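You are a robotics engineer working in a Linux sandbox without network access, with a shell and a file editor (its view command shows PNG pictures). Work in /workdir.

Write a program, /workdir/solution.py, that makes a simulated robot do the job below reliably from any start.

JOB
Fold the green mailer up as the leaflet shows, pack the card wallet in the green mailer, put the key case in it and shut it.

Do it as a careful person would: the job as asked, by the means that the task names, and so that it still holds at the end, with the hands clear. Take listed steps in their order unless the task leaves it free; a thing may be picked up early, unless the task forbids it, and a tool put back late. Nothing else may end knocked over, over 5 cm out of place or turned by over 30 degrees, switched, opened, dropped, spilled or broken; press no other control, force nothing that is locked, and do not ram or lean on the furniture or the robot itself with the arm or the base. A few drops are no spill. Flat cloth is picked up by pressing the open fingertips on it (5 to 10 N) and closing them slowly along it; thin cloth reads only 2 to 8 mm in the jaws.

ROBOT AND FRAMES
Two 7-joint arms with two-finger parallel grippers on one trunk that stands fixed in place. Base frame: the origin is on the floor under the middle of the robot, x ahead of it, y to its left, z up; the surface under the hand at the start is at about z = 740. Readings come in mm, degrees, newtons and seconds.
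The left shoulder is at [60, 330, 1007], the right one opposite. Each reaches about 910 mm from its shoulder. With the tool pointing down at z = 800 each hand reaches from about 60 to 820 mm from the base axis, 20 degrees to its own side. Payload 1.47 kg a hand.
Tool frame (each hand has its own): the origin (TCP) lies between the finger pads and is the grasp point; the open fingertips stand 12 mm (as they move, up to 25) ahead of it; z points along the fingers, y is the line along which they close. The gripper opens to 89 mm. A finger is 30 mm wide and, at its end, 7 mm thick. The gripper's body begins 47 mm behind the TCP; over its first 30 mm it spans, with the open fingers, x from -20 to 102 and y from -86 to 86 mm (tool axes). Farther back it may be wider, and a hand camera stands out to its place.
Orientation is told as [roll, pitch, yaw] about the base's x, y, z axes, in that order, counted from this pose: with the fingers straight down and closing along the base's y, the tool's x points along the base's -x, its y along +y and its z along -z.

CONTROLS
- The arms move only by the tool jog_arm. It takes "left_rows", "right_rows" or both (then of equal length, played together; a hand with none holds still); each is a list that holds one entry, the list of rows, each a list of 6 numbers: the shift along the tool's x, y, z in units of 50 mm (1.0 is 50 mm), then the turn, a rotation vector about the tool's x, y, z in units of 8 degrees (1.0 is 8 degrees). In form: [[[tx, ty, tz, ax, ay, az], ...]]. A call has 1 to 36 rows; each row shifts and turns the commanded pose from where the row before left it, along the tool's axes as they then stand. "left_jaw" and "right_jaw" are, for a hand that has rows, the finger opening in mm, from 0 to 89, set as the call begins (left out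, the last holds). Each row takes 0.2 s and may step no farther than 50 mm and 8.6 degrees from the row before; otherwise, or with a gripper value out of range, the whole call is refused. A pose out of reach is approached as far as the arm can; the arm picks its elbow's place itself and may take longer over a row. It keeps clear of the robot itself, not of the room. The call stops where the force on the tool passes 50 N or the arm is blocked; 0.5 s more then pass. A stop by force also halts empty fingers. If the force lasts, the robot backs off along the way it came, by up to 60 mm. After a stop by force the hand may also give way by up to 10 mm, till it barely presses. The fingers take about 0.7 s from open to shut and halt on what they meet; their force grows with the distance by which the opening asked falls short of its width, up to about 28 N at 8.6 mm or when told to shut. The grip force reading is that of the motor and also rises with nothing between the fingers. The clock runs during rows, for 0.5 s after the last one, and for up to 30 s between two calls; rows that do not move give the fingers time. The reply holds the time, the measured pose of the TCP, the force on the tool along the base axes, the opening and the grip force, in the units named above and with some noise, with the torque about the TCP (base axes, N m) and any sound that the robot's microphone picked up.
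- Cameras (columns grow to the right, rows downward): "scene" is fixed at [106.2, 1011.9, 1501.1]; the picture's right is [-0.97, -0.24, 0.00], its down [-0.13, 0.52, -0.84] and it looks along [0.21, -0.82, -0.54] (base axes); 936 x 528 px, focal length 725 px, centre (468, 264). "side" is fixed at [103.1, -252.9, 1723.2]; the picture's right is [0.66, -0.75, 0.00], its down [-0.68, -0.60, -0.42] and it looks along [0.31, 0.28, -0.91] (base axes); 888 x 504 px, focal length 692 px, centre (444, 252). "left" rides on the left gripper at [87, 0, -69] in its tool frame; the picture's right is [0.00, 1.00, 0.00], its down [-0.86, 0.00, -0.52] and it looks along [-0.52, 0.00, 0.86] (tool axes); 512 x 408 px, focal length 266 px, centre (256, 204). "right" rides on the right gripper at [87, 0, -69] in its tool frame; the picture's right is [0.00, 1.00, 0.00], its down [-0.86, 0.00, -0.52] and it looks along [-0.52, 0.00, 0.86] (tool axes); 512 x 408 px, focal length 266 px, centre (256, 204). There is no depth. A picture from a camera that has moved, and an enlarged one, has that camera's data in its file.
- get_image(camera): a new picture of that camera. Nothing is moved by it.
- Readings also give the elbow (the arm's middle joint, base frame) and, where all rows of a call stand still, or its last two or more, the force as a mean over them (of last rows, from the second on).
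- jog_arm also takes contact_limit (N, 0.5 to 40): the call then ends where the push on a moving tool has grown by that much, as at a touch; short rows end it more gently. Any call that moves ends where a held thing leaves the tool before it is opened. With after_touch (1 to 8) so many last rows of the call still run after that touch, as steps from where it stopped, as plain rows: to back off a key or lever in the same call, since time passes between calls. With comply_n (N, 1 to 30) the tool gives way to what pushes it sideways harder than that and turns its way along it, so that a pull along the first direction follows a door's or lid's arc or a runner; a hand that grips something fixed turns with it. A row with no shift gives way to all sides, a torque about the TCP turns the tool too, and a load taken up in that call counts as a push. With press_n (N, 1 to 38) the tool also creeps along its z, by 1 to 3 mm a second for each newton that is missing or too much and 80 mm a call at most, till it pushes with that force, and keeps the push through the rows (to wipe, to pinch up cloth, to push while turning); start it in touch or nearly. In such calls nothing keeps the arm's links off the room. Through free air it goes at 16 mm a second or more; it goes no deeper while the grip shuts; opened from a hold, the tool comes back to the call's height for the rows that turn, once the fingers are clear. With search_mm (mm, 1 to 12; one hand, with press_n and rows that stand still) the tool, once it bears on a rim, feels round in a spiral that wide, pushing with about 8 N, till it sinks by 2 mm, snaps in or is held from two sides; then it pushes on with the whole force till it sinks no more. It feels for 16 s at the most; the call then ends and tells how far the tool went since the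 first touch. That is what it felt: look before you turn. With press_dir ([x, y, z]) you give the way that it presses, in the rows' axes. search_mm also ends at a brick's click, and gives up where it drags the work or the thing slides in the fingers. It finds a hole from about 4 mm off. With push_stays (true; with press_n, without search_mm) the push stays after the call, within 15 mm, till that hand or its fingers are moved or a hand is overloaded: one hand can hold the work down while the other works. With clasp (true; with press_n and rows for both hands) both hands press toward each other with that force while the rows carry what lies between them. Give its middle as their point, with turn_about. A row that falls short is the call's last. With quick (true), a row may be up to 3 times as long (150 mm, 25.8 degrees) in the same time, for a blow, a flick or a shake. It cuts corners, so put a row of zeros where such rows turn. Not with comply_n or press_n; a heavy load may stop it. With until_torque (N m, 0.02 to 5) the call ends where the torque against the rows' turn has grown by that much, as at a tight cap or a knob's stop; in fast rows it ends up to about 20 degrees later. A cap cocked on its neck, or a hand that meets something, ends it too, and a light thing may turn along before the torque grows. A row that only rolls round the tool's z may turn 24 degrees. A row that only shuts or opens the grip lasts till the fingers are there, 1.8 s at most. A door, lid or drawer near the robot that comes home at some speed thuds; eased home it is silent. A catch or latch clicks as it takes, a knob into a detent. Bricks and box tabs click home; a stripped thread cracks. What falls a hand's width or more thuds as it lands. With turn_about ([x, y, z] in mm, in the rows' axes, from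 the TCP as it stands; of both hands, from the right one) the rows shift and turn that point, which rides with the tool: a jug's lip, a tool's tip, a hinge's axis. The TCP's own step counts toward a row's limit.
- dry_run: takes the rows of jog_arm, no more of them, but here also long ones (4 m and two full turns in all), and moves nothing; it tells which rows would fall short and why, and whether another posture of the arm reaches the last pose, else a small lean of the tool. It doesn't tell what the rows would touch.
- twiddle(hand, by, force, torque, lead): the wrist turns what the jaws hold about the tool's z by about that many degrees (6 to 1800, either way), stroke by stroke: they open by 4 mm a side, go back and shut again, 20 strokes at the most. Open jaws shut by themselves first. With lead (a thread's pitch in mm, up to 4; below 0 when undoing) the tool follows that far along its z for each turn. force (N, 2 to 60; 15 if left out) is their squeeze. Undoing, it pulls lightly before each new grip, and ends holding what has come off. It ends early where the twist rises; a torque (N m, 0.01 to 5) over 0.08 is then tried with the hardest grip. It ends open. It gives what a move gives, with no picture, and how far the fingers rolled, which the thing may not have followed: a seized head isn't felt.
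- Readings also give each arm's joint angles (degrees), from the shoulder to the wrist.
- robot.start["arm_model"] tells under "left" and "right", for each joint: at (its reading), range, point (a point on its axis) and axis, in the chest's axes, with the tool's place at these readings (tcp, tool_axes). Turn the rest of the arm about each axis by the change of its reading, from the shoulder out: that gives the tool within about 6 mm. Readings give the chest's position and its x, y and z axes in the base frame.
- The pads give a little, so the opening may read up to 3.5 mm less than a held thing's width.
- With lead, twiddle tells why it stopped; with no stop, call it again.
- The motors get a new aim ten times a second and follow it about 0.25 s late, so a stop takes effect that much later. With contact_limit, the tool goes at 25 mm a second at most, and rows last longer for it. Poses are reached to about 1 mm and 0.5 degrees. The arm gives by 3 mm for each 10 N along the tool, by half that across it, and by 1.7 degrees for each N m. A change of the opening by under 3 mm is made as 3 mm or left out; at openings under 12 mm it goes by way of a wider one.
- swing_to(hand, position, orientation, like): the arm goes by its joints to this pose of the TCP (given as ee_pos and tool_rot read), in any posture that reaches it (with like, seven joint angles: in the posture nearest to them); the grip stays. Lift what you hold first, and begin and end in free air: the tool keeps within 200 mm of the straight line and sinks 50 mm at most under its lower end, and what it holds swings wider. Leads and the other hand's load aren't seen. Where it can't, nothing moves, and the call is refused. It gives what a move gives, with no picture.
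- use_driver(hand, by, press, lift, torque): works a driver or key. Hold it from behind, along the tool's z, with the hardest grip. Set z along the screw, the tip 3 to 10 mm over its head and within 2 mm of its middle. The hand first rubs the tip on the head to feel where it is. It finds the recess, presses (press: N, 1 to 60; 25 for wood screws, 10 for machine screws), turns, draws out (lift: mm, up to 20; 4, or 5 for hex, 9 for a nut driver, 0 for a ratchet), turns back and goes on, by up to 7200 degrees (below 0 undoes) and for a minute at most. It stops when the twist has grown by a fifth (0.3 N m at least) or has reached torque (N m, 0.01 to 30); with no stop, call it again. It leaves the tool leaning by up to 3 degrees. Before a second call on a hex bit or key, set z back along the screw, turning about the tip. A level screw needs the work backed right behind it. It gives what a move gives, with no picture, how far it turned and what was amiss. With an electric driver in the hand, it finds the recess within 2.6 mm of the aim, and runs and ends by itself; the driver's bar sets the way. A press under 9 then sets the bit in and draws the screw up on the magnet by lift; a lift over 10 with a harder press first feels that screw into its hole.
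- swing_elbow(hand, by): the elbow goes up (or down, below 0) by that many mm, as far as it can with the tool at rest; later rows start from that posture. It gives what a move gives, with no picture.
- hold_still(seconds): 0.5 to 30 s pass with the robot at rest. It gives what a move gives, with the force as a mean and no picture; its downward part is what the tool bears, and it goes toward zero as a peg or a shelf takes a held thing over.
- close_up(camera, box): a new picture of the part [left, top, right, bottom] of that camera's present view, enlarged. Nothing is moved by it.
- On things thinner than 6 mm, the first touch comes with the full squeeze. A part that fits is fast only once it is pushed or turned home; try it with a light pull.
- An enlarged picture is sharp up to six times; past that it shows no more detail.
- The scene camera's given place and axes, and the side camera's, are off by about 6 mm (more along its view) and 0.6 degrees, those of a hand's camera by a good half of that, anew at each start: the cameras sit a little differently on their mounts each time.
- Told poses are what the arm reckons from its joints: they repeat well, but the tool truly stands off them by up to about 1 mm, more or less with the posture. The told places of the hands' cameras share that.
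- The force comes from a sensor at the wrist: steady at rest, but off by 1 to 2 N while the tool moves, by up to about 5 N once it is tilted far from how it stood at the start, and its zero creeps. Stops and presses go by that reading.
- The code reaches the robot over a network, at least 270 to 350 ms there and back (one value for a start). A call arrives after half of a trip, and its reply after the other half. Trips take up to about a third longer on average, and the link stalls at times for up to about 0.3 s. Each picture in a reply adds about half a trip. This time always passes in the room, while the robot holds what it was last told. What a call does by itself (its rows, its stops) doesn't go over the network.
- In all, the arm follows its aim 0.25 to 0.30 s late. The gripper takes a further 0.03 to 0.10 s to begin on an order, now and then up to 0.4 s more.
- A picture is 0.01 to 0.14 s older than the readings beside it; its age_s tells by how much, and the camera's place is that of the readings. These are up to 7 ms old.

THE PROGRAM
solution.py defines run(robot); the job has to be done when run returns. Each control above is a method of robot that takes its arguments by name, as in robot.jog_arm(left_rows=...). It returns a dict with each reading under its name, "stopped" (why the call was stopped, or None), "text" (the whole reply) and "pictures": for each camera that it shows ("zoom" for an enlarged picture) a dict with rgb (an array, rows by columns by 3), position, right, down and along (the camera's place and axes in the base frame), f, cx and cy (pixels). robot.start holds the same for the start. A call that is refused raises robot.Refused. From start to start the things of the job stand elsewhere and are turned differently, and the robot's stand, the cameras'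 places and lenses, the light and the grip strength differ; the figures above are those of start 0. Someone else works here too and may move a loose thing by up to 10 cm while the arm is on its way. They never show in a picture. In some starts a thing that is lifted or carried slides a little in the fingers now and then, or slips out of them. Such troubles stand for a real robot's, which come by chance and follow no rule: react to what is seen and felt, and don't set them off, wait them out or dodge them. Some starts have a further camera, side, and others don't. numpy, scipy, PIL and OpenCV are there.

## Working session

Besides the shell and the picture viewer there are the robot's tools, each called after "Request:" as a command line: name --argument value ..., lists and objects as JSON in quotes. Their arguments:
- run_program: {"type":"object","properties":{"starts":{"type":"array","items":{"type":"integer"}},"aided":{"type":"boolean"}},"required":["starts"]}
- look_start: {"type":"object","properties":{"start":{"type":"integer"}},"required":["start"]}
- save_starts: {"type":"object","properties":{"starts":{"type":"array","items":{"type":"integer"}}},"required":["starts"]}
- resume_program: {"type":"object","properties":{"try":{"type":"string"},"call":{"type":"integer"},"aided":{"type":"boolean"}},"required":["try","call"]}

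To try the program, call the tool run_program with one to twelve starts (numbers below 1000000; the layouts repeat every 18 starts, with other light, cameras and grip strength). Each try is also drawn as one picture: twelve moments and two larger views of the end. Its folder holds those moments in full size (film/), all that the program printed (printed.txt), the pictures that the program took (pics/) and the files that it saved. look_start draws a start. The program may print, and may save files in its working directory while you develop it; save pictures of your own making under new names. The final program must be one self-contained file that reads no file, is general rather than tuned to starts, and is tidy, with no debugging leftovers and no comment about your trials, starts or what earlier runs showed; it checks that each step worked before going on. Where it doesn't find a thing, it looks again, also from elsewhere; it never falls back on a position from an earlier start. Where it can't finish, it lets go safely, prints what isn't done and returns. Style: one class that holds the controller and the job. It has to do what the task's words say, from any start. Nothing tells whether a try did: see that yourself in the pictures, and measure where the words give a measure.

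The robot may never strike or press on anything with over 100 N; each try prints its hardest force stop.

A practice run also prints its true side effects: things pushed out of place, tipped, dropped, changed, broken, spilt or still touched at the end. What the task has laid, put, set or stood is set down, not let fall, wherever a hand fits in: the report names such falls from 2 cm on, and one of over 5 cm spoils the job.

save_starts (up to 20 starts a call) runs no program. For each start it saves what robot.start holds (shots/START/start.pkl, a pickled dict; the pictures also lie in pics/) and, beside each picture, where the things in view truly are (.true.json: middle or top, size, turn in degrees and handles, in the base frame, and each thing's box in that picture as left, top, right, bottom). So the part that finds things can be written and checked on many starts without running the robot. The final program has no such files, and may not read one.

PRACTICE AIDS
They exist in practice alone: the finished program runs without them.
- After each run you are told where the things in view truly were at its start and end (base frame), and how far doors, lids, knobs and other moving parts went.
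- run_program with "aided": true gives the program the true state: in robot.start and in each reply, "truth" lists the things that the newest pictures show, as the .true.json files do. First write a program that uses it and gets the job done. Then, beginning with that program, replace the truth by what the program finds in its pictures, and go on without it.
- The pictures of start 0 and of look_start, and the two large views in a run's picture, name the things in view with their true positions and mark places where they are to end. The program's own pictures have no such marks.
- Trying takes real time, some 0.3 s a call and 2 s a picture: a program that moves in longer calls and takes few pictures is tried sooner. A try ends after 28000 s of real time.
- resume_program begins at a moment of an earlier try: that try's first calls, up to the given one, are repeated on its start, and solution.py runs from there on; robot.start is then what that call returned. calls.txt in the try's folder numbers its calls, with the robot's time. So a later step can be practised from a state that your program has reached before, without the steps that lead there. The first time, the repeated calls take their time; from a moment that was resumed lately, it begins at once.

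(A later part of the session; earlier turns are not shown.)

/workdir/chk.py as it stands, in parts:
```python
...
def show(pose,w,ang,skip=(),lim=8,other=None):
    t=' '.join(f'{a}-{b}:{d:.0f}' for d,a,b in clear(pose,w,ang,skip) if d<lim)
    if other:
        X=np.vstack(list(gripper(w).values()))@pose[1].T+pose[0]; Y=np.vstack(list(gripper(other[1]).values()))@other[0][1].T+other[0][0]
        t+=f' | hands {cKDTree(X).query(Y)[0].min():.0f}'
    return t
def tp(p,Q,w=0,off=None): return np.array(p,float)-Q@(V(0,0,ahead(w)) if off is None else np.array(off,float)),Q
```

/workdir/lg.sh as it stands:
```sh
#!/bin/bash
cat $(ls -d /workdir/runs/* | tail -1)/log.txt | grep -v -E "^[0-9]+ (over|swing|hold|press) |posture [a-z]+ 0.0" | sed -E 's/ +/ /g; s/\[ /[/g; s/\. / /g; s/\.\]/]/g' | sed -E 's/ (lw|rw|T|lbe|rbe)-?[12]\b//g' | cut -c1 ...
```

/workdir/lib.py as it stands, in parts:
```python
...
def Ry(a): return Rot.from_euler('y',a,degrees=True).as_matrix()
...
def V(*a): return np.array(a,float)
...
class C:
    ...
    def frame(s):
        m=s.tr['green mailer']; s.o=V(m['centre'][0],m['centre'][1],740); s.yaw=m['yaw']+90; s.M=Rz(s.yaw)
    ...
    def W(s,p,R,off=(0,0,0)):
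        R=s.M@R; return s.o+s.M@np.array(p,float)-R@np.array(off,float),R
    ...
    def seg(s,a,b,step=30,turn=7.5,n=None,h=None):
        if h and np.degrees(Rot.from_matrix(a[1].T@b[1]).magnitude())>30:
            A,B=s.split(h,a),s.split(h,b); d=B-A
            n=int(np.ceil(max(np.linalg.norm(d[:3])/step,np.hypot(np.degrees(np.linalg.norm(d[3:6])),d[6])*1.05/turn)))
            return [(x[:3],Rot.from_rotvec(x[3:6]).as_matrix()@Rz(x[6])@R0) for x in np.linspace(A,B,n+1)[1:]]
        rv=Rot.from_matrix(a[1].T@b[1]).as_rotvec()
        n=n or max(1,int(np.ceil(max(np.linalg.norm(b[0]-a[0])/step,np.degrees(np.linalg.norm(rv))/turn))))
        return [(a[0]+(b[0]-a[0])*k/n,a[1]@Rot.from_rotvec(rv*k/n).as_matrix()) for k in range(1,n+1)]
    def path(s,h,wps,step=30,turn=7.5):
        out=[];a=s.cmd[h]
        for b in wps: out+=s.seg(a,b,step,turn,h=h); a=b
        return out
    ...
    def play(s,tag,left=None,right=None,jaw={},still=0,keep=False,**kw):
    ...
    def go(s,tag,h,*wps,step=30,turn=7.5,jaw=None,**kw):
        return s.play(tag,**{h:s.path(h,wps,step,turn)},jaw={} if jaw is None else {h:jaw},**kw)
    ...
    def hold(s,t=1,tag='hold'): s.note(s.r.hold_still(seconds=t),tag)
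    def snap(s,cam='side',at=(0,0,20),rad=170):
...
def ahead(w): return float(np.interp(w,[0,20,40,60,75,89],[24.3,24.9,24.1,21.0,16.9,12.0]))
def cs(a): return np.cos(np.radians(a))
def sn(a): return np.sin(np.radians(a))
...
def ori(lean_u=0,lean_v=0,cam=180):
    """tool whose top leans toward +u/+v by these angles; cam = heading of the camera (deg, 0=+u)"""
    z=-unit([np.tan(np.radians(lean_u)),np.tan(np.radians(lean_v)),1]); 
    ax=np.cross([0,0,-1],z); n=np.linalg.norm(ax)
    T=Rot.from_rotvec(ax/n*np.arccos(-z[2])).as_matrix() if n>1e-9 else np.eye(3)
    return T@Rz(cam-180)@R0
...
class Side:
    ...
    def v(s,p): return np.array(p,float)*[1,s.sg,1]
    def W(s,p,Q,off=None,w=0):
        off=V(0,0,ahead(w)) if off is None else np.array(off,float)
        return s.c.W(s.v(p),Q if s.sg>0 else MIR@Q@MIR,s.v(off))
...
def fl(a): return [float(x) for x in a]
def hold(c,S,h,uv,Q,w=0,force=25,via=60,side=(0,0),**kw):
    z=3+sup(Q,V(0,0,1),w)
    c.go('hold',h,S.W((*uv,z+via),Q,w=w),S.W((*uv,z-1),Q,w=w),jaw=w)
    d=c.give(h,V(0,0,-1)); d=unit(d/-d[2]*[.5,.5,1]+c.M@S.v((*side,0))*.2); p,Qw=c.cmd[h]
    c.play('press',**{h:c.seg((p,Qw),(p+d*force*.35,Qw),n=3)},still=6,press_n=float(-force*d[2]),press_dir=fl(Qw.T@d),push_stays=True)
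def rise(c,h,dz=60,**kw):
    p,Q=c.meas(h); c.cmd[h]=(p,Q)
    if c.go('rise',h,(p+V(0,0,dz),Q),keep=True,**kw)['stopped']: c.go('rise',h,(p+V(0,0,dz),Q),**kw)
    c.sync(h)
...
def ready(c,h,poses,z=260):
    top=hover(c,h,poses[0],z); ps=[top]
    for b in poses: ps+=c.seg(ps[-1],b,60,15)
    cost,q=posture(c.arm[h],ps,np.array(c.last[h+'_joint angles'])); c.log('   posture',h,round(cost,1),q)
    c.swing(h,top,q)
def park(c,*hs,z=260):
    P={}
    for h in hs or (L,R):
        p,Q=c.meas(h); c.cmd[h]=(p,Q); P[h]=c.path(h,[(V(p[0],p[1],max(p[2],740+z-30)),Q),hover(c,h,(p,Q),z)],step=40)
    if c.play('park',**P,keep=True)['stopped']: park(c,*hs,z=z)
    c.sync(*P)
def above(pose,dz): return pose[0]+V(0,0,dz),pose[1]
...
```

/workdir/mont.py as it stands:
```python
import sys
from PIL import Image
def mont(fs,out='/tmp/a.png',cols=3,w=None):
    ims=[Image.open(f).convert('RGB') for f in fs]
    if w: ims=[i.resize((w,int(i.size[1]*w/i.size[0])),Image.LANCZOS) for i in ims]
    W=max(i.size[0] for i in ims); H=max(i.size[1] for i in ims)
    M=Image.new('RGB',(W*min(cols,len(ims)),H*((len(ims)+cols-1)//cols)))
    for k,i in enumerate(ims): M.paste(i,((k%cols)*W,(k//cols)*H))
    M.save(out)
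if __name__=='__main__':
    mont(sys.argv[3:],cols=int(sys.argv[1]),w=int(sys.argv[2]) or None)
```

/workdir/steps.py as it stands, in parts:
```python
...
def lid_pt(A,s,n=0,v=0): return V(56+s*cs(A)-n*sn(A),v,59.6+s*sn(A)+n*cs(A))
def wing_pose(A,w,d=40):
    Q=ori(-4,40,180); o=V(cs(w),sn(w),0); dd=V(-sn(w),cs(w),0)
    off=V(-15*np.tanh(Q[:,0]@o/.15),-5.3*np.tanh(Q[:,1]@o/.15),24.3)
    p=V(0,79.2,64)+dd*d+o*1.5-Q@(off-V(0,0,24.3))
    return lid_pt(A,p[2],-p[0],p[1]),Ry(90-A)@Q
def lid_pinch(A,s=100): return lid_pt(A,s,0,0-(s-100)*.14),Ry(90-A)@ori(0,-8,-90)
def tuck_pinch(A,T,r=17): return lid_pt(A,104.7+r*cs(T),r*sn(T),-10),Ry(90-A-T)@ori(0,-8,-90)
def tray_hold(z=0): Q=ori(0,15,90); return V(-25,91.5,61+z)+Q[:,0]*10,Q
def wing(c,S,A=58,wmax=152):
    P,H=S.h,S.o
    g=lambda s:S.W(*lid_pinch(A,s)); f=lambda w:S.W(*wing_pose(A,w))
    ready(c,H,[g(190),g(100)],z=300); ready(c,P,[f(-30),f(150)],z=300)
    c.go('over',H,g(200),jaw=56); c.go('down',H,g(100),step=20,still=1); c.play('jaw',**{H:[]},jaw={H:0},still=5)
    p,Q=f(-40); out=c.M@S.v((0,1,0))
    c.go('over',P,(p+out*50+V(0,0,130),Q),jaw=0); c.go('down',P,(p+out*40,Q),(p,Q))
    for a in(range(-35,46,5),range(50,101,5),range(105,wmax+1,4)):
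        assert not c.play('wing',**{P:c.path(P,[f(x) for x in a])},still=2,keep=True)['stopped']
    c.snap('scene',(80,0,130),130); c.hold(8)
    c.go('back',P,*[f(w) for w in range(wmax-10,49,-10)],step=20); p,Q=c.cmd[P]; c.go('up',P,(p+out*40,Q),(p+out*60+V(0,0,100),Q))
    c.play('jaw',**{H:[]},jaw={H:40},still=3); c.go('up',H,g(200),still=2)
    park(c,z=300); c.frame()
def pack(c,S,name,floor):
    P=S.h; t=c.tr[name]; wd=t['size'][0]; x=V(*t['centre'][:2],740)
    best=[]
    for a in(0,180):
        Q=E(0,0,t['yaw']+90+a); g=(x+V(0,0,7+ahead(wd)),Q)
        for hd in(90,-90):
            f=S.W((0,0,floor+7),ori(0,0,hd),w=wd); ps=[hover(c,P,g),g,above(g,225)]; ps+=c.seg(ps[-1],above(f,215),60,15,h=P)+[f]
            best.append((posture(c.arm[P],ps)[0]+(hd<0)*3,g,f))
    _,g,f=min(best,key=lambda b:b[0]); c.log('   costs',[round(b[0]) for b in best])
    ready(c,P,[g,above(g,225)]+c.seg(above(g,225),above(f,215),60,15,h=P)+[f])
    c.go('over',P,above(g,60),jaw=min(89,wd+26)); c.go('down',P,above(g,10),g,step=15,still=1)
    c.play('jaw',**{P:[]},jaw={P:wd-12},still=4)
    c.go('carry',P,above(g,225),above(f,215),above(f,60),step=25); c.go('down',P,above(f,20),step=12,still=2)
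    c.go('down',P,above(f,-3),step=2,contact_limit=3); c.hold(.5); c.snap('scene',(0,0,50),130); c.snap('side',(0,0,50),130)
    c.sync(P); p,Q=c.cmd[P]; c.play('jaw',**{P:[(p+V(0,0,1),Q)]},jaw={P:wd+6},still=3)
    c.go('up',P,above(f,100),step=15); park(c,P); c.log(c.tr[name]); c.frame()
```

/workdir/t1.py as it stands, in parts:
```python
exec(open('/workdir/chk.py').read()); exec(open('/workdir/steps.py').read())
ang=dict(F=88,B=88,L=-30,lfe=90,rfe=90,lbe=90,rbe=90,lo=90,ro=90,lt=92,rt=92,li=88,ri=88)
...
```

Request:
resume_program --try "042_start13" --call 166 --aided true

```text
start 13: the program crashed; ended at 599 s after 37 calls; force stops 0; side effects: none; picture: runs/044_start13/film.png
truly, at the start (base frame, mm): green mailer middle [447.0, 29.0, 741.0], turned -90.0 degrees; card wallet middle [654.0, 285.0, 748.0], turned 105.0 degrees; green mailer inside top [451.0, 29.0, 743.0], turned -90.0 degrees; key case middle [582.0, -198.0, 748.0], turned -7.0 degrees; thread reel middle [610.0, 415.0, 764.0], turned -90.0 degrees; green mailer right inner wall middle [449.0, -155.0, 741.0], turned to 0.0 degrees (shut 90.0, open 0.0); leather jaw cover middle [515.0, 425.0, 751.0], turned -102.0 degrees; green mailer right back ear middle [530.0, -81.0, 741.0], turned to 0.0 degrees (shut 90.0, open 0.0); green mailer right wall top middle [449.0, -123.0, 741.0], turned to 0.0 degrees (shut 90.0, open 0.0); green mailer right lid wing middle [613.0, -70.0, 741.0], turned to 0.0 degrees (shut 90.0, open 0.0); thread reel middle [610.0, 490.0, 764.0], turned -90.0 degrees; green mailer right outer wall middle [448.0, -91.0, 741.0], turned to -0.0 degrees (shut 90.0, open 0.0); leather jaw cover middle [515.0, 490.0, 751.0], turned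 -82.0 degrees; pin knob middle [430.0, 428.0, 749.0], turned 90.0 degrees; green mailer left inner wall middle [446.0, 213.0, 741.0], turned to 0.0 degrees (shut 90.0, open 0.0); pin knob middle [430.0, 490.0, 749.0], turned 90.0 degrees
truly, at the end (base frame, mm): green mailer middle [440.0, 24.0, 741.0], turned -89.0 degrees; card wallet middle [438.0, 25.0, 751.0], turned -179.0 degrees; green mailer inside top [444.0, 24.0, 743.0], turned -89.0 degrees; key case middle [440.0, 24.0, 767.0], turned 1.0 degrees; green mailer tuck flap middle [574.0, 26.0, 903.0], turned to 1.0 degrees (shut 90.0, open 0.0); green mailer left lid wing middle [525.0, 126.0, 842.0], turned to 1.4 degrees (shut 90.0, open 0.0); green mailer lid middle [527.0, 25.0, 841.0], turned to -36.8 degrees (shut 90.0, open 0.0); green mailer right lid wing middle [529.0, -75.0, 842.0], turned to 0.0 degrees (shut 90.0, open 0.0); green mailer left wall top middle [438.0, 111.0, 799.0], turned to 91.6 degrees (shut 90.0, open 0.0); green mailer back wall middle [494.0, 25.0, 771.0], turned to 89.2 degrees (shut 90.0, open 0.0); green mailer left inner wall middle [438.0, 108.0, 771.0], turned to 87.7 degrees (shut 90.0, open 0.0); green mailer left outer wall middle [438.0, 115.0, 771.0], turned to 89.5 degrees (shut 90.0, open 0.0); green mailer right wall top middle [442.0, -64.0, 800.0], turned to 88.6 degrees (shut 90.0, open 0.0); green mailer left front ear middle [408.0, 111.0, 769.0], turned to 89.5 degrees (shut 90.0, open 0.0); green mailer right outer wall middle [442.0, -67.0, 771.0], turned to 89.5 degrees (shut 90.0, open 0.0); green mailer right inner wall middle [442.0, -60.0, 771.0], turned to 90.7 degrees (shut 90.0, open 0.0)
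truly, parts that move: green mailer right inner wall turns from 90 (shut) to 0 (open) degrees: 0 at the start, 0 to 100.2 on the way, 90.7 at the end; green mailer right back ear turns from 90 (shut) to 0 (open) degrees: 0 at the start, 0 to 90.1 on the way, 89.5 at the end; green mailer right wall top turns from 90 (shut) to 0 (open) degrees: 0 at the start, 0 to 89.4 on the way, 88.6 at the end; green mailer right lid wing turns from 90 (shut) to 0 (open) degrees: 0 at the start, 0 to 0 on the way, 0 at the end; green mailer right outer wall turns from 90 (shut) to 0 (open) degrees: -0 at the start, -0 to 90.5 on the way, 89.5 at the end; green mailer left inner wall turns from 90 (shut) to 0 (open) degrees: 0 at the start, 0 to 87.7 on the way, 87.7 at the end; green mailer left lid wing turns from 90 (shut) to 0 (open) degrees: 1.4 at the start, 1.4 to 1.4 on the way, 1.4 at the end; green mailer tuck flap turns from 90 (shut) to 0 (open) degrees: 1 at the start, 1 to 1 on the way, 1 at the end
Traceback (most recent call last):
  File "solution.py", line 408, in run
    wing(c,T); wing(c,S); c.snap('scene',(40,0,80),170)
    ~~~~^^^^^
  File "solution.py", line 377, in wing
    c.go('over',H,g(200),jaw=56); c.go('down',H,g(100),step=20,still=1); c.play('jaw',**{H:[]},jaw={H:0},still=5)
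    ~~~~^^^^^^^^^^^^^^^^^^^^^^^^
  File "solution.py", line 112, in go
    return s.play(tag,**{h:s.path(h,wps,step,turn)},jaw={} if jaw is None else {h:jaw},**kw)
           ~~~~~~^^^^^^^^^^^^^^^^^^^^^^^^^^^^^^^^^^^^^^^^^^^^^^^^^^^^^^^^^^^^^^^^^^^^^^^^^^^
  File "solution.py", line 108, in play
    assert 'out of reach' not in r['text']
           ^^^^^^^^^^^^^^^^^^^^^^^^^^^^^^^
AssertionError
```

```bash
cd /workdir && ./lg.sh 190
```

```text
1 snap scene rw0 lt92 L-30 rt79 lo90 li88 lbe89 lfe89 ro90 ri100
2 snap side rw0 lt92 L-30 rt79 lo90 li88 lfe89 ro90 ri100 rfe90
5 down t=514 | r [-10.5 -87.3 94.2] F[-0.4 -0.1 0.1] w0 || rt79 ri100 ro90 rfe90 rbe90 F88 B88 L-30 lt92
6 push t=518 | r [-9.5 -85.6 86.1] F[-6.1 -3.5 20.3] w0 TXT heard: click, click || rt89 ri91 ro90 rfe90 rbe90 F89 B89 L-30 lt92 li88
7 up t=519 | r [-10.6 -87.5 94.8] F[-0.1 -0.3 0 ] w0 || rt89 ri91 ro90 rfe90 rbe90 F89 B89 L-30 lt92
8 park t=522 | r [-11.6 -152.3 260 ] F[-0.3 0 -0.1] w0 || lt92 L-30 rt89 lo90 li88 lfe90 ro90 ri91 rfe90
 costs [0, 3, 0, 3]
11 down t=530 | l [219.3 257.5 28.4] F[-0.7 -0.6 -0.4] w84 || rt89 L-30 ro90 ri91 rfe90 rbe90
12 jaw t=533 | l [219.4 257.2 29.6] F[-1 -0.8 1.2] w52 || rt89 L-30 ro90 ri91 rfe90 rbe90
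13 carry t=540 | l [-1.2 -0.7 91.6] F[-0.7 -0.9 -1 ] w53 || F89 B89 L-30 rt89 lt92 ri91 li88 ro90 lo90 rfe90 lfe90 rbe90
14 down t=542 | l [-1.4 0.1 51.9] F[-0.4 -0.9 -0.9] w53 || F89 B89 li88 ri91 lt92 rt89 lo90 ro90 lfe90 rfe90 rbe90 L-30
15 down t=545 | l [-1.5 -0.4 32.5] F[-1.2 -0.3 0.4] w53 STOP stopped in row 12 (left hand): the force on the tool changed by as much as || F89 B89 li88 ri91 lo90 ro90 lt92 rt89 lfe90 rfe90 r
17 snap scene F89 B89 li88 ri91 lo90 ro90 lt92 rt89 lfe90 rfe90 lbe90 rbe90
18 snap side F89 B89 li88 ri91 lo90 ro90 lt92 rt89 lfe90 rfe90 L-39
19 jaw t=549 | l [-1.5 -0.3 33.6] F[-0.9 -0.6 -0.3] w64 || F89 B89 li88 ri91 lo90 ro90 lt92 lfe90 rt89 rfe90 L-37 box[2 -0 -0.5]0
20 up t=551 | l [0.1 1.2 131 ] F[-0.5 -0.2 -0.5] w64 || L-37 lt92 F89 rt89 B89 li88 ri91 lo90 lfe90 ro90 rfe90 box[2 -0 -0.5]0
21 park t=554 | l [3.1 105 259.2] F[-0.9 -0.5 -0.6] w64 || lt92 L-37 rt89 lo90 li88 lfe90 ro90 ri91 rfe90 box[2 -0 -0.5]0
{'name': 'card wallet', 'centre': [437.0, 25.0, 751.0], 'size': [58.0, 96.0, 16.0], 'yaw': -179.0, 'tilt': 0, 'foot_top_z': [743.0, 759.0]}
 costs [0, 3, 0, 3]
24 down t=566 | r [138.2 -225.3 31.7] F[-0.1 -0.4 0 ] w68 || ro90 rt89 ri91 lt92 L-37 rfe90 lo90 li88 lfe90
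25 jaw t=568 | r [138.4 -225.2 32 ] F[-0.2 -0.3 0.5] w42 || ro90 rt89 ri91 lt92 L-37 rfe90 lo90 li88 lfe90
26 carry t=575 | r [-0.6 -0.6 110.3] F[-0.3 -0.3 -0.8] w42 || L-37 F89 B89 rt89 lt92 ri91 li88 ro90 lo90 rfe90 lfe90
27 down t=577 | r [-0.5 -1 70.3] F[-0.1 -0.5 -0.6] w42 || F89 B89 rt89 lt92 ri91 L-37 li88 ro90 lo90 rfe90 lfe90
28 down t=580 | r [-0 -0.5 50.9] F[-0.4 -0.3 0.6] w42 STOP stopped in row 12 (right hand): the force on the tool changed by as much as || F89 B89 ri91 li88 rt89 lt92 ro90 lo90 rfe90 lfe90 L-
30 snap scene F89 B89 ri91 li88 rt89 lt92 ro90 lo90 rfe90 rbe90 lfe90 L-37
31 snap side F89 B89 ri91 li88 rt89 lt92 ro90 lo90 rfe90 lfe90 L-37 rw0
32 jaw t=584 | r [-0.1 -0.5 52 ] F[-0.2 -0.5 -0.1] w48 || F89 B89 ri91 li88 rt89 lt92 ro90 lo90 rfe90 lfe90 L-37
33 up t=586 | r [-0.6 -0.2 149.8] F[-0.3 -0.2 -0.2] w48 || L-37 rt89 lt92 F89 B89 ri91 li88 lo90 ro90
34 park t=589 | r [-3.1 -154.6 259.4] F[-0 -0.3 -0.1] w48 || lt92 L-37 rt89 lo90 li88 lfe90 ro90 ri91 rfe90
{'name': 'key case', 'centre': [440.0, 24.0, 767.0], 'size': [42.0, 88.0, 16.0], 'yaw': 1.0, 'tilt': 0, 'foot_top_z': [759.0, 775.0]}
 posture left 128.9 [10 34.7 4.4 57.6 14.8 116 110.7]
 SHORT left [-44.5 58.7 28.8] [13.5, 58.4, 8.8, 20.8, 13.8, 127.3, 119.0]
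```

```bash
cd /workdir && python3 - <<'E'
s=open('steps.py').read()
a=s.index('def wing(c,S'); b=s.index('def pack(')
s=s[:a]+'''def steady(c,S,force=18):
    """hand S.h presses on its own side wall"""
    H=S.h; f=lambda z:S.W(*tray_hold(z),w=30)
    c.go('over',H,above(f(0),150),jaw=30); c.go('down',H,f(8),step=25); c.go('touch',H,f(-1),step=3)
    p,Q=c.cmd[H]; c.play('press',**{H:c.seg((p,Q),(p-V(0,0,force*.25),Q),n=2)},still=6,press_n=force,press_dir=fl(Q.T@V(0,0,-1)),push_stays=True)
def wing(c,S,first,A0=53,wmax=152):
    P,H=S.h,S.o; A=90
    g=lambda s,du=0:S.W(lid_pinch(A,s)[0]+V(du,0,0),lid_pinch(A,s)[1]); f=lambda w:S.W(*wing_pose(A,w))
    t=lambda a,w=70:S.W(lid_pt(a,158)+V(3-w/2,-5,-24),lid_pinch(A)[1],w=w)
    ready(c,H,[above(t(A0),60),t(A0),g(100)],z=300); ready(c,P,[S.W(*tray_hold()),f(-30),f(150)],z=300)
    if first:
        steady(c,S)
        c.go('over',H,above(t(A0-8),70),jaw=70); c.go('down',H,t(A0-8)); c.go('upright',H,*[t(a) for a in range(A0,106,5)],step=15,still=2)
        c.go('back',H,t(90),g(120),g(100),step=15,still=1)
    else: c.go('over',H,g(190),jaw=60); c.go('down',H,g(100),step=20,still=1)
    c.play('jaw',**{H:[]},jaw={H:0},still=5)
    p,Q=f(-40); out=c.M@S.v((0,1,0))
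    if first: rise(c,P,15); c.go('out',P,S.W((-25,150,110),ori(0,25,110)),jaw=0)
    else: c.go('over',P,(p+out*50+V(0,0,100),Q),jaw=0)
    c.go('down',P,(p+out*45,Q),(p,Q))
    for a in(range(-35,46,5),range(50,101,5),range(105,wmax+1,4)):
        assert not c.play('wing',**{P:c.path(P,[f(x) for x in a])},still=2,keep=True)['stopped']
    c.snap('scene',(60,0,130),130); c.hold(8)
    c.go('back',P,*[f(w) for w in range(wmax-10,49,-10)],step=20); p,Q=c.cmd[P]; c.go('up',P,(p+out*40,Q),(p+out*60+V(0,0,100),Q))
    c.play('jaw',**{H:[]},jaw={H:40},still=3); c.go('up',H,g(190),still=2)
    park(c,z=300); c.frame()
'''+s[b:]
open('steps.py','w').write(s)
E
tail -8 runs/044_start13/calls.txt | cut -c1-150
cat > e1.py <<'E'

def run(robot):
    c=C(robot); S=Side(c,1); T=Side(c,-1)
    c.snap('scene',(0,0,20),400); c.frame()
    wing(c,T,True); wing(c,S,False); c.snap('scene',(40,0,80),170)
E
cat lib.py steps.py e1.py > solution.py
```

```text
196 581.8 s close_up
197 582.2 s close_up
198 584.0 s jog_arm
199 586.3 s jog_arm
200 588.7 s jog_arm
201 591.0 s swing_to
202 597.2 s swing_to
203 598.8 s jog_arm
```

Request:
resume_program --try "044_start13" --call 200 --aided true

```text
start 13: the program ran to its end; ended at 717 s after 46 calls; force stops 0; side effects: none; picture: runs/045_start13/film.png
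truly, at the start (base frame, mm): green mailer middle [447.0, 29.0, 741.0], turned -90.0 degrees; card wallet middle [654.0, 285.0, 748.0], turned 105.0 degrees; green mailer inside top [451.0, 29.0, 743.0], turned -90.0 degrees; key case middle [582.0, -198.0, 748.0], turned -7.0 degrees; thread reel middle [610.0, 415.0, 764.0], turned -90.0 degrees; green mailer right inner wall middle [449.0, -155.0, 741.0], turned to 0.0 degrees (shut 90.0, open 0.0); leather jaw cover middle [515.0, 425.0, 751.0], turned -102.0 degrees; green mailer right back ear middle [530.0, -81.0, 741.0], turned to 0.0 degrees (shut 90.0, open 0.0); green mailer right wall top middle [449.0, -123.0, 741.0], turned to 0.0 degrees (shut 90.0, open 0.0); green mailer right lid wing middle [613.0, -70.0, 741.0], turned to 0.0 degrees (shut 90.0, open 0.0); thread reel middle [610.0, 490.0, 764.0], turned -90.0 degrees; green mailer right outer wall middle [448.0, -91.0, 741.0], turned to -0.0 degrees (shut 90.0, open 0.0); leather jaw cover middle [515.0, 490.0, 751.0], turned -82.0 degrees; pin knob middle [430.0, 428.0, 749.0], turned 90.0 degrees; green mailer left inner wall middle [446.0, 213.0, 741.0], turned to 0.0 degrees (shut 90.0, open 0.0); pin knob middle [430.0, 490.0, 749.0], turned 90.0 degrees
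truly, at the end (base frame, mm): green mailer middle [442.0, 24.0, 741.0], turned -89.0 degrees; card wallet middle [439.0, 26.0, 751.0], turned -179.0 degrees; green mailer inside top [446.0, 24.0, 743.0], turned -89.0 degrees; key case middle [441.0, 25.0, 767.0], turned 1.0 degrees; green mailer tuck flap middle [497.0, 25.0, 930.0], turned to 0.7 degrees (shut 90.0, open 0.0); green mailer right lid wing middle [477.0, -56.0, 853.0], turned to 87.1 degrees (shut 90.0, open 0.0); green mailer left lid wing middle [474.0, 105.0, 853.0], turned to 88.9 degrees (shut 90.0, open 0.0); green mailer lid middle [496.0, 25.0, 852.0], turned to -0.8 degrees (shut 90.0, open 0.0); green mailer right wall top middle [444.0, -63.0, 800.0], turned to 88.6 degrees (shut 90.0, open 0.0); green mailer left wall top middle [440.0, 112.0, 799.0], turned to 91.6 degrees (shut 90.0, open 0.0); green mailer right outer wall middle [444.0, -67.0, 771.0], turned to 89.5 degrees (shut 90.0, open 0.0); green mailer right inner wall middle [444.0, -60.0, 771.0], turned to 90.7 degrees (shut 90.0, open 0.0); green mailer left outer wall middle [440.0, 115.0, 771.0], turned to 89.5 degrees (shut 90.0, open 0.0); green mailer left back ear middle [471.0, 112.0, 769.0], turned to 89.5 degrees (shut 90.0, open 0.0); green mailer left inner wall middle [440.0, 108.0, 771.0], turned to 87.7 degrees (shut 90.0, open 0.0); green mailer left front ear middle [410.0, 111.0, 769.0], turned to 89.5 degrees (shut 90.0, open 0.0)
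truly, parts that move: green mailer right inner wall turns from 90 (shut) to 0 (open) degrees: 0 at the start, 0 to 100.2 on the way, 90.7 at the end; green mailer right back ear turns from 90 (shut) to 0 (open) degrees: 0 at the start, 0 to 89.5 on the way, 89.5 at the end; green mailer right wall top turns from 90 (shut) to 0 (open) degrees: 0 at the start, 0 to 89.4 on the way, 88.6 at the end; green mailer right lid wing turns from 90 (shut) to 0 (open) degrees: 0 at the start, -9.3 to 146.4 on the way, 87.1 at the end; green mailer right outer wall turns from 90 (shut) to 0 (open) degrees: -0 at the start, -0 to 90.5 on the way, 89.5 at the end; green mailer left inner wall turns from 90 (shut) to 0 (open) degrees: 0 at the start, 0 to 87.7 on the way, 87.7 at the end; green mailer left lid wing turns from 90 (shut) to 0 (open) degrees: 1.4 at the start, 1.3 to 149.7 on the way, 88.9 at the end; green mailer tuck flap turns from 90 (shut) to 0 (open) degrees: 1 at the start, 0.6 to 2.3 on the way, 0.7 at the end
```

```bash
cd /workdir && ./lg.sh 230 | sed -E 's/ (lo|ro|lt|rt|li|ri|lfe|rfe|lbe|rbe|F|B)(8[6-9]|9[0-2])\b//g'
```

```text
1 snap scene rw0 L-37
5 down t=596 | r [-24.4 -106.8 89.8] F[-0.2 -0.5 0.6] w30 || L-37
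6 touch t=597 | r [-24.4 -106.7 82 ] F[-1 -0.8 3.2] w30 || L-37
9 down t=604 | l [136.4 8.7 166.1] F[-0.9 -0.2 -0.5] w70 || L-37
10 upright t=607 | l [-10.8 7.9 208.4] F[0.6 0.4 -0.4] w70 || rw-9 L12
11 back t=610 | l [56.2 3.9 184.5] F[-1 -0.2 -0.4] w70 ||
12 jaw t=612 | l [56.3 3.8 183.8] F[-0.9 -0.8 -0.4] w3 || L-2
13 rise t=614 | r [-24.7 -106.5 87.7] F[-0.3 -0.3 0.2] w30 STOP stopped in row 1 (right hand): the held thing left the tool; the commanded || L-2
14 rise t=615 | r [-22.8 -105.2 96.6] F[-0.3 -0.1 0.3] w30 || L-2
15 out t=616 | r [-26.1 -160.2 132.7] F[-0.4 -0.1 0.6] w0 || L-2
16 down t=624 | r [81.3 -165 144.9] F[-0.8 0.2 0.9] w0 || L-1 box[2 -0 0.5]0
17 down t=626 | r [97.1 -121.4 146.3] F[-0.6 -0.2 1.4] w0 || L-1 box[2 -0 0.5]0
18 wing t=631 | r [42.5 -129.1 140.1] F[1.4 -0.9 1.3] w0 || rw41 L-2
19 wing t=635 | r [2.4 -94 138.7] F[-0.3 -1.5 1.5] w0 || rw98 L-2
20 wing t=638 | r [17 -65.9 138 ] F[-1.8 -1 0.9] w0 || rw146 L-1
21 snap scene rw146 L-1
23 back t=650 | r [38.6 -125.4 140.2] F[-0.7 0 1.2] w0 || rw87 L-1
24 up t=652 | r [38.8 -184.7 240.4] F[-0.8 0.1 1 ] w0 || L-1 rw87
25 jaw t=654 | l [56.5 3.8 183.7] F[-1.1 -0.6 -0.6] w40 || L-1 rw87
26 up t=657 | l [55.4 15.9 273.7] F[-1.2 -0.3 -0.2] w40 || L-1 rw87
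27 park t=658 | l [56.8 104.6 300.1] F[-1.3 -0.1 -0.2] w40 | r [38.4 -184.8 300.6] F[-0.9 0.2 1 ] w0 || rw87 L-1
31 down t=670 | r [55.6 -4.2 182.1] F[-0.2 -0.3 0.2] w60 || L-1 rw87
32 jaw t=673 | r [55.6 -4.2 182.4] F[-0.2 -0.2 0.4] w3 || L-1 rw87
35 down t=685 | l [97.5 120.2 146.4] F[-0.7 0.7 -1.4] w0 || L-1 rw87
36 wing t=689 | l [43 128.8 140 ] F[0.7 2.3 -1.1] w0 || lw40 L-2 rw87
37 wing t=693 | l [3.5 93.1 138.8] F[-0.4 2.5 -1.3] w0 || lw101 L-2 rw87
38 wing t=696 | l [18 64.8 138.8] F[-1.5 1.9 -1.6] w0 || lw150 L-1 rw87
39 snap scene lw150 L-1 rw87
41 back t=708 | l [40 124.9 139.6] F[-0.6 0.7 -1.4] w0 || lw89 L-1 rw87
42 up t=710 | l [39.6 185 239.7] F[-0.5 0.7 -1.5] w0 || L-1 rw87 lw89
43 jaw t=712 | r [55.7 -4.2 182.4] F[-0.5 -0 0.2] w40 || L-1 rw87 lw89
44 up t=714 | r [55.7 -17.1 272.5] F[-0.6 -0.4 0.3] w40 || L-1 lw89 rw87
45 park t=716 | l [39.6 185.1 299.5] F[-0.8 1 -1.4] w0 | r [52.8 -154.2 300.2] F[-0.4 -0.4 0.1] w40 || rw87 lw89 L-1
46 snap scene rw87 lw89 L-1
```

```bash
cd /workdir
python3 - <<'E'
s=open('steps.py').read()
s=s.replace("Q=ori(0,15,90); return V(-25,91.5,61+z)+Q[:,0]*10,Q","Q=Ry(-10)@ori(0,15,90); return V(-28,91.5,61+z+3.5)+Q[:,0]*10,Q")
s=s.replace("Ry(90-A-T)@ori(0,-8,-90)","Ry(90-A-T)@ori(0,-15,-90)").replace("r*sn(T),-10)","r*sn(T),-15)").replace("T,r=17)","T,r=19)")
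s+='''def vee(A,r,pitch,w): return lid_pt(A,104.7-r,-1.5,-15),Ry(-pitch)@ori(0,0,-90),V(0,-w/2,ahead(w))
def vee2(A,T,r): w=2*r*cs(T/2)+3*sn(T/2); return w,vee(A,r,A+T/2-180,w)
def tuck(c,S,Tm=108):
    P,H=S.o,S.h; g=lambda A,T,r=19:S.W(*tuck_pinch(A,T,r)); f=lambda *a:S.W(*vee(*a))
    ready(c,P,[g(90,0,90),g(90,0),g(45,45),g(45,Tm),g(88,62),f(90,15,0,85),f(135,40,-20,72),f(155,33,30,40)],z=300); ready(c,H,[S.W(*tray_hold())],z=300)
    steady(c,S)
    c.go('over',P,g(90,0,90),jaw=60); c.go('down',P,g(90,0),step=20,still=1); c.play('jaw',**{P:[]},jaw={P:0},still=5)
    c.go('roll',P,*[g(90-k,k) for k in range(5,46,5)],step=12,still=2)
    c.go('roll',P,*[g(45,T) for T in range(52,Tm+1,7)],still=2); c.snap('scene',(60,0,130),130); c.hold(6)
    c.go('back',P,*[g(45+k,Tm-k*1.1) for k in range(5,41,5)],step=12,still=2)
    c.play('jaw',**{P:[]},jaw={P:85},still=4); c.go('off',P,g(85,Tm-44,50),above(f(80,15,0,85),45),f(80,15,0,85),still=1)
def shut(c,S):
    P=S.o; f=lambda *a:S.W(*vee(*a))
    c.go('push',P,f(90,15,0,85),f(100,16,0,85),f(110,18,-5,85),f(125,20,-18,85),f(135,20,-25,85),step=10,still=2)
    c.play('jaw',**{P:c.seg(c.cmd[P],f(135,20,-25,74),n=1)},jaw={P:74},still=2); c.snap('scene',(0,0,100),130)
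    for T,r in((58,41),(72,41),(86,40),(100,39),(114,37)):
        w,p=vee2(135,T,r); c.go('vee',P,S.W(*p),jaw=w,step=5,still=2)
    c.snap('scene',(0,0,100),130)
    c.go('in',P,*[S.W(*vee2(A,114,37)[1]) for A in(140,145,150,154)],step=5,still=2); c.snap('scene',(0,0,80),130)
    c.go('in',P,f(157,34,20,w),f(160,32,5,w),f(165,30,-5,w),step=4,still=2)
    c.go('in',P,f(172,28,-8,w),f(180,26,-8,w),step=4,still=2); c.snap('scene',(0,0,60),130)
    p,Q=c.cmd[P]; c.go('press',P,(p-V(0,0,5),Q),step=2,still=3,keep=True); c.hold(5)
    c.go('up',P,(p+V(0,0,60),Q),step=10,still=2); park(c); c.hold(5)
'''
open('steps.py','w').write(s)
E
cat > t1.py <<'E'
exec(open('/workdir/chk.py').read()); exec(open('/workdir/steps.py').read())
ang=dict(F=88,B=88,L=-30,lfe=90,rfe=90,lbe=90,rbe=90,lo=90,ro=90,lt=92,rt=92,li=88,ri=88)
H=(tp(*tray_hold(),30),30); print('trayhold',show(*H,{**ang,'L':14}))
ang.update(lw=88,rw=88)
for A,T in((90,0),(45,45),(45,108),(85,64)): print(A,T,show(tp(*tuck_pinch(A,T),3),3,{**ang,'T':T,'L':A-88},other=H,skip=('T',)))
def t(A,T,w,p): print(A,T,round(w),show(tp(p[0],p[1],w,p[2]),w,{**ang,'T':T,'L':A-88},other=H,lim=12),'H:',show(*H,{**ang,'T':T,'L':A-88},skip=('lo','lt','li','lfe','F')))
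for a in((80,15,0,85),(90,15,0,85),(110,18,-5,85),(125,20,-18,85),(135,20,-25,85),(135,20,-25,74)): t(a[0],60,a[3],vee(*a))
for A,T,r in((135,58,41),(135,86,40),(135,114,37),(145,114,37),(154,114,37)): t(A,T,*vee2(A,T,r))
w=vee2(154,114,37)[0]
for T,a in((106,(157,34,20,w)),(102,(160,32,5,w)),(100,(165,30,-5,w)),(95,(172,28,-8,w)),(90,(180,26,-8,w))): t(a[0],T,w,vee(*a))
E
python3 t1.py
cat > e1.py <<'E'

def run(robot):
    c=C(robot); S=Side(c,1); T=Side(c,-1)
    c.snap('scene',(0,0,20),400); c.frame()
    tuck(c,S); shut(c,S); c.snap('scene',(0,0,40),130); c.snap('side',(0,0,40),130)
E
cat lib.py steps.py e1.py > solution.py
```

```text
trayhold tip-lo:-1 tip-lt:0 tip-li:3 tip-lfe:5 tip-F:5
90 0  | hands 110
45 45  | hands 149
45 108  | hands 72
85 64  | hands 73
80 60 85 fing-L:-3 tip-L:-3 fing-T:-2 tip-T:-1 body-T:9 | hands 74 H: 
90 60 85 fing-L:-0 tip-L:-0 fing-T:1 tip-T:1 | hands 64 H: 
110 60 85 tip-L:-0 fing-L:6 fing-T:9 tip-T:9 | hands 53 H: 
125 60 85 tip-L:-0 fing-L:12 | hands 53 H: tip-lw:4
135 60 85 tip-L:0 | hands 52 H: tip-lw:4
135 60 74 tip-L:0 | hands 55 H: tip-lw:4
135 58 73 tip-L:-0 tip-T:-0 | hands 49 H: tip-lw:4
135 86 61 tip-L:0 tip-T:0 fing-L:11 fing-T:11 | hands 42 H: tip-lw:4
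135 114 43 tip-T:-17 tip-L:-17 fing-L:8 fing-T:8 | hands 41 H: tip-lw:4
145 114 43 tip-T:-17 tip-L:-17 fing-L:8 fing-T:8 | hands 37 H: tip-lw:5
154 114 43 tip-T:-17 tip-L:-17 fing-L:8 fing-T:8 tip-F:10 | hands 35 H: tip-lw:5
157 106 43 tip-L:-19 tip-T:4 fing-T:10 fing-L:11 | hands 35 H: tip-lw:5
160 102 43 tip-L:0 tip-T:9 | hands 36 H: tip-lw:5
165 100 43 tip-L:0 tip-T:12 | hands 36 H: tip-lw:6 tip-L:7
172 95 43 tip-L:0 | hands 35 H: tip-L:6 tip-lw:6
180 90 43 tip-L:-1 tip-F:12 | hands 35 H: tip-L:6 tip-lw:7
```

```bash
cd /workdir && sed -i 's/above(f(80,15,0,85),45),f(80,15,0,85),still=1/above(f(66,6,0,85),45),f(66,6,0,85),still=1/; s/c.go(.push.,P,f(90,15,0,85)/c.go("push",P,f(78,10,0,85),f(90,15,0,85)/' steps.py && cat lib.py steps.py e1.py > solution.py; tail -2 runs/045_start13/calls.txt
```

```text
245 716.0 s jog_arm
246 716.3 s close_up
```

Request:
resume_program --try "045_start13" --call 245 --aided true

```text
start 13: the program ran to its end; ended at 804 s after 39 calls; force stops 0; side effects: none; picture: runs/046_start13/film.png
truly, at the start (base frame, mm): green mailer middle [447.0, 29.0, 741.0], turned -90.0 degrees; card wallet middle [654.0, 285.0, 748.0], turned 105.0 degrees; green mailer inside top [451.0, 29.0, 743.0], turned -90.0 degrees; key case middle [582.0, -198.0, 748.0], turned -7.0 degrees; thread reel middle [610.0, 415.0, 764.0], turned -90.0 degrees; green mailer right inner wall middle [449.0, -155.0, 741.0], turned to 0.0 degrees (shut 90.0, open 0.0); leather jaw cover middle [515.0, 425.0, 751.0], turned -102.0 degrees; green mailer right back ear middle [530.0, -81.0, 741.0], turned to 0.0 degrees (shut 90.0, open 0.0); green mailer right wall top middle [449.0, -123.0, 741.0], turned to 0.0 degrees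 (shut 90.0, open 0.0); green mailer right lid wing middle [613.0, -70.0, 741.0], turned to 0.0 degrees (shut 90.0, open 0.0); thread reel middle [610.0, 490.0, 764.0], turned -90.0 degrees; green mailer right outer wall middle [448.0, -91.0, 741.0], turned to -0.0 degrees (shut 90.0, open 0.0); leather jaw cover middle [515.0, 490.0, 751.0], turned -82.0 degrees; pin knob middle [430.0, 428.0, 749.0], turned 90.0 degrees; green mailer left inner wall middle [446.0, 213.0, 741.0], turned to 0.0 degrees (shut 90.0, open 0.0); pin knob middle [430.0, 490.0, 749.0], turned 90.0 degrees
truly, at the end (base frame, mm): green mailer middle [448.0, 23.0, 741.0], turned -90.0 degrees; card wallet middle [445.0, 24.0, 751.0], turned 180.0 degrees; green mailer inside top [452.0, 23.0, 743.0], turned -90.0 degrees; key case middle [448.0, 24.0, 767.0], turned 0.0 degrees; green mailer left wall top middle [449.0, 111.0, 799.0], turned to 91.6 degrees (shut 90.0, open 0.0); green mailer right wall top middle [448.0, -65.0, 800.0], turned to 88.6 degrees (shut 90.0, open 0.0); green mailer left lid wing middle [450.0, 103.0, 776.0], turned to 89.0 degrees (shut 90.0, open 0.0); green mailer left front ear middle [418.0, 111.0, 769.0], turned to 89.5 degrees (shut 90.0, open 0.0); green mailer lid middle [449.0, 23.0, 797.0], turned to 91.2 degrees (shut 90.0, open 0.0); green mailer left outer wall middle [449.0, 114.0, 771.0], turned to 89.5 degrees (shut 90.0, open 0.0); green mailer left inner wall middle [449.0, 107.0, 771.0], turned to 87.7 degrees (shut 90.0, open 0.0); green mailer right lid wing middle [449.0, -57.0, 776.0], turned to 88.9 degrees (shut 90.0, open 0.0); green mailer right front ear middle [417.0, -64.0, 769.0], turned to 89.5 degrees (shut 90.0, open 0.0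); green mailer right outer wall middle [448.0, -68.0, 771.0], turned to 89.5 degrees (shut 90.0, open 0.0); green mailer right inner wall middle [448.0, -61.0, 771.0], turned to 90.7 degrees (shut 90.0, open 0.0); green mailer right back ear middle [478.0, -65.0, 769.0], turned to 89.5 degrees (shut 90.0, open 0.0)
truly, parts that move: green mailer right inner wall turns from 90 (shut) to 0 (open) degrees: 0 at the start, 0 to 90.7 on the way, 90.7 at the end; green mailer right back ear turns from 90 (shut) to 0 (open) degrees: 0 at the start, 0 to 90.1 on the way, 89.5 at the end; green mailer right wall top turns from 90 (shut) to 0 (open) degrees: 0 at the start, 0 to 88.6 on the way, 88.6 at the end; green mailer right lid wing turns from 90 (shut) to 0 (open) degrees: 0 at the start, -9.3 to 146.4 on the way, 88.9 at the end; green mailer right outer wall turns from 90 (shut) to 0 (open) degrees: -0 at the start, -0 to 90.4 on the way, 89.5 at the end; green mailer left inner wall turns from 90 (shut) to 0 (open) degrees: 0 at the start, 0 to 87.7 on the way, 87.7 at the end; green mailer left lid wing turns from 90 (shut) to 0 (open) degrees: 1.4 at the start, 1.3 to 149.7 on the way, 89 at the end; green mailer tuck flap turns from 90 (shut) to 0 (open) degrees: 1 at the start, -2 to 107.6 on the way, 88.3 at the end
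```

```bash
cd /workdir && ./lg.sh 230 | sed -E 's/ (lo|ro|lt|rt|li|ri|lfe|rfe|lbe|rbe|F|B)(8[6-9]|9[0-2])\b//g'
```

```text
1 snap scene rw87 lw89 L-1
 posture right 16.9 [49.3 -4.1 -30.1 111 13.1 68.3 103.7]
5 down t=728 | l [-30.5 108.2 93.5] F[-0.4 0.1 -0.7] w30 || lw89 L-1 rw87
6 touch t=730 | l [-31 107.8 85 ] F[-1 0 0.4] w30 || lw89 L-1 rw87
9 down t=736 | r [55.1 -22 207.2] F[-0.5 -0.3 0.2] w60 || lw89 L-1 rw87 box[6 -1.1 -0.5]-1
10 jaw t=738 | r [55.3 -21 206.8] F[0.1 0.1 0.2] w3 || lw89 L2 rw87 box[7 -0.1 0.5]-1
11 roll t=741 | r [131.4 -22.2 181 ] F[0.4 -0.3 6.1] w3 || T41 L-40 rw87 lw89 box[7 -0.1 -0.5]-1
12 roll t=744 | r [93.7 -21.6 156.5] F[0.2 1.4 6 ] w3 || T106 L-41 rw87 lw89 box[7 -0.1 -0.5]-1
13 snap scene T106 L-41 rw87 lw89
15 back t=754 | r [27.8 -21.1 186.1] F[-0.8 3.4 1.9] w3 || T62 L-3 lw89 rw87 box[6 -1.1 -0.5]-1
16 jaw t=757 | r [28 -21.8 185.3] F[-1.1 1.3 0.5] w85 || T62 L-6 lw89 rw87 box[6 -1.1 -0.5]-1
17 off t=760 | r [54.3 -15.3 162.5] F[-0.1 -0.4 -0.3] w85 || T62 L-6 rw87 lw89 box[6 -1.1 -0.5]-1
18 push t=764 | r [-36.3 -14.9 151.7] F[0.6 -0.5 1.3] w86 || T62 lw89 L44 rw88 box[6 -1.1 -0.5]-1
19 jaw t=765 | r [-29.9 -14.7 152.1] F[0.1 -0.6 1.5] w74 || T62 lw89 L45 rw88 box[6 -1.1 -0.5]-1
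20 snap scene T62 lw89 L45 rw88
21 vee t=768 | r [-19 -15 134] F[0.3 -0.5 1.9] w74 || T62 lw89 L44 rw88 box[6 -1.1 -0.5]-1
22 vee t=770 | r [-19.8 -15.1 130.8] F[0.8 -0.9 0.7] w68 || T65 lw89 L45 rw88 box[6 -1.1 -0.5]-1
23 vee t=772 | r [-19.3 -14.8 129.1] F[-0.6 -1.1 1.1] w61 || T78 lw89 L45 rw88 box[6 -1.1 -0.5]-1
24 vee t=773 | r [-18.8 -14.9 128 ] F[-1.2 0.2 1.8] w52 || T91 lw89 L46 rw88 box[6 -1.1 -0.5]-1
25 vee t=775 | r [-18.2 -14.8 129.3] F[-2.3 0.4 2.2] w43 STOP stopped in row 3 (right hand): the held thing left the tool; the commanded || T103 lw89 L46 rw88 box[6 -1.1 -0.5]-1
26 snap scene T103 lw89 L46 rw88
27 in t=778 | r [-34.3 -15 99.5] F[-3.1 0.5 1.7] w43 || T108 lw89 L65 rw88 box[6 -1.1 -0.5]-1
28 snap scene T108 lw89 L65 rw88
29 in t=781 | r [-34 -14.9 106 ] F[0.4 -0.6 2.1] w42 || T102 lw89 L74 rw88 box[7 -1.1 -0.5]-1
30 in t=783 | r [-39 -15.2 87.4] F[1.1 -1.2 2.7] w43 || L89 T91 lw89 rw89 box[7 -1.1 -0.5]-1
31 snap scene L89 T91 lw89 rw89
34 up t=794 | r [-40.2 -15.5 146.6] F[-0.1 -0.5 -0.2] w42 || lw89 L91 T88 rw89 box[7 -1.1 -0.5]-1
35 park t=796 | l [-29.7 107 152.9] F[-0.8 0 -0.8] w29 | r [-40 -15.2 210.6] F[-0 -0.4 -0.5] w42 STOP stopped in row 3 (left hand): the held thing left the tool; the commanded p || lw89 L91 T88 rw
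36 park t=798 | l [-29.9 106.8 260.2] F[-0.8 0.1 -0.2] w29 | r [-42.6 -152.8 260.1] F[-0.2 -0.1 -0.3] w42 || lw89 L91 rw89 box[6 -1.1 -0.5]-1
38 snap scene lw89 L91 rw89
39 snap side lw89 L91 rw89
```

```bash
cd /workdir && ls runs/046_start13/pics/*.png; python3 mont.py 2 700 runs/046_start13/pics/*zoom.png; cp steps.py steps_046.py; cp lib.py lib_046.py
```

```text
runs/046_start13/pics/300_zoom.png
runs/046_start13/pics/313_zoom.png
runs/046_start13/pics/320_zoom.png
runs/046_start13/pics/327_zoom.png
runs/046_start13/pics/329_zoom.png
runs/046_start13/pics/332_zoom.png
runs/046_start13/pics/339_zoom.png
runs/046_start13/pics/340_zoom.png
```

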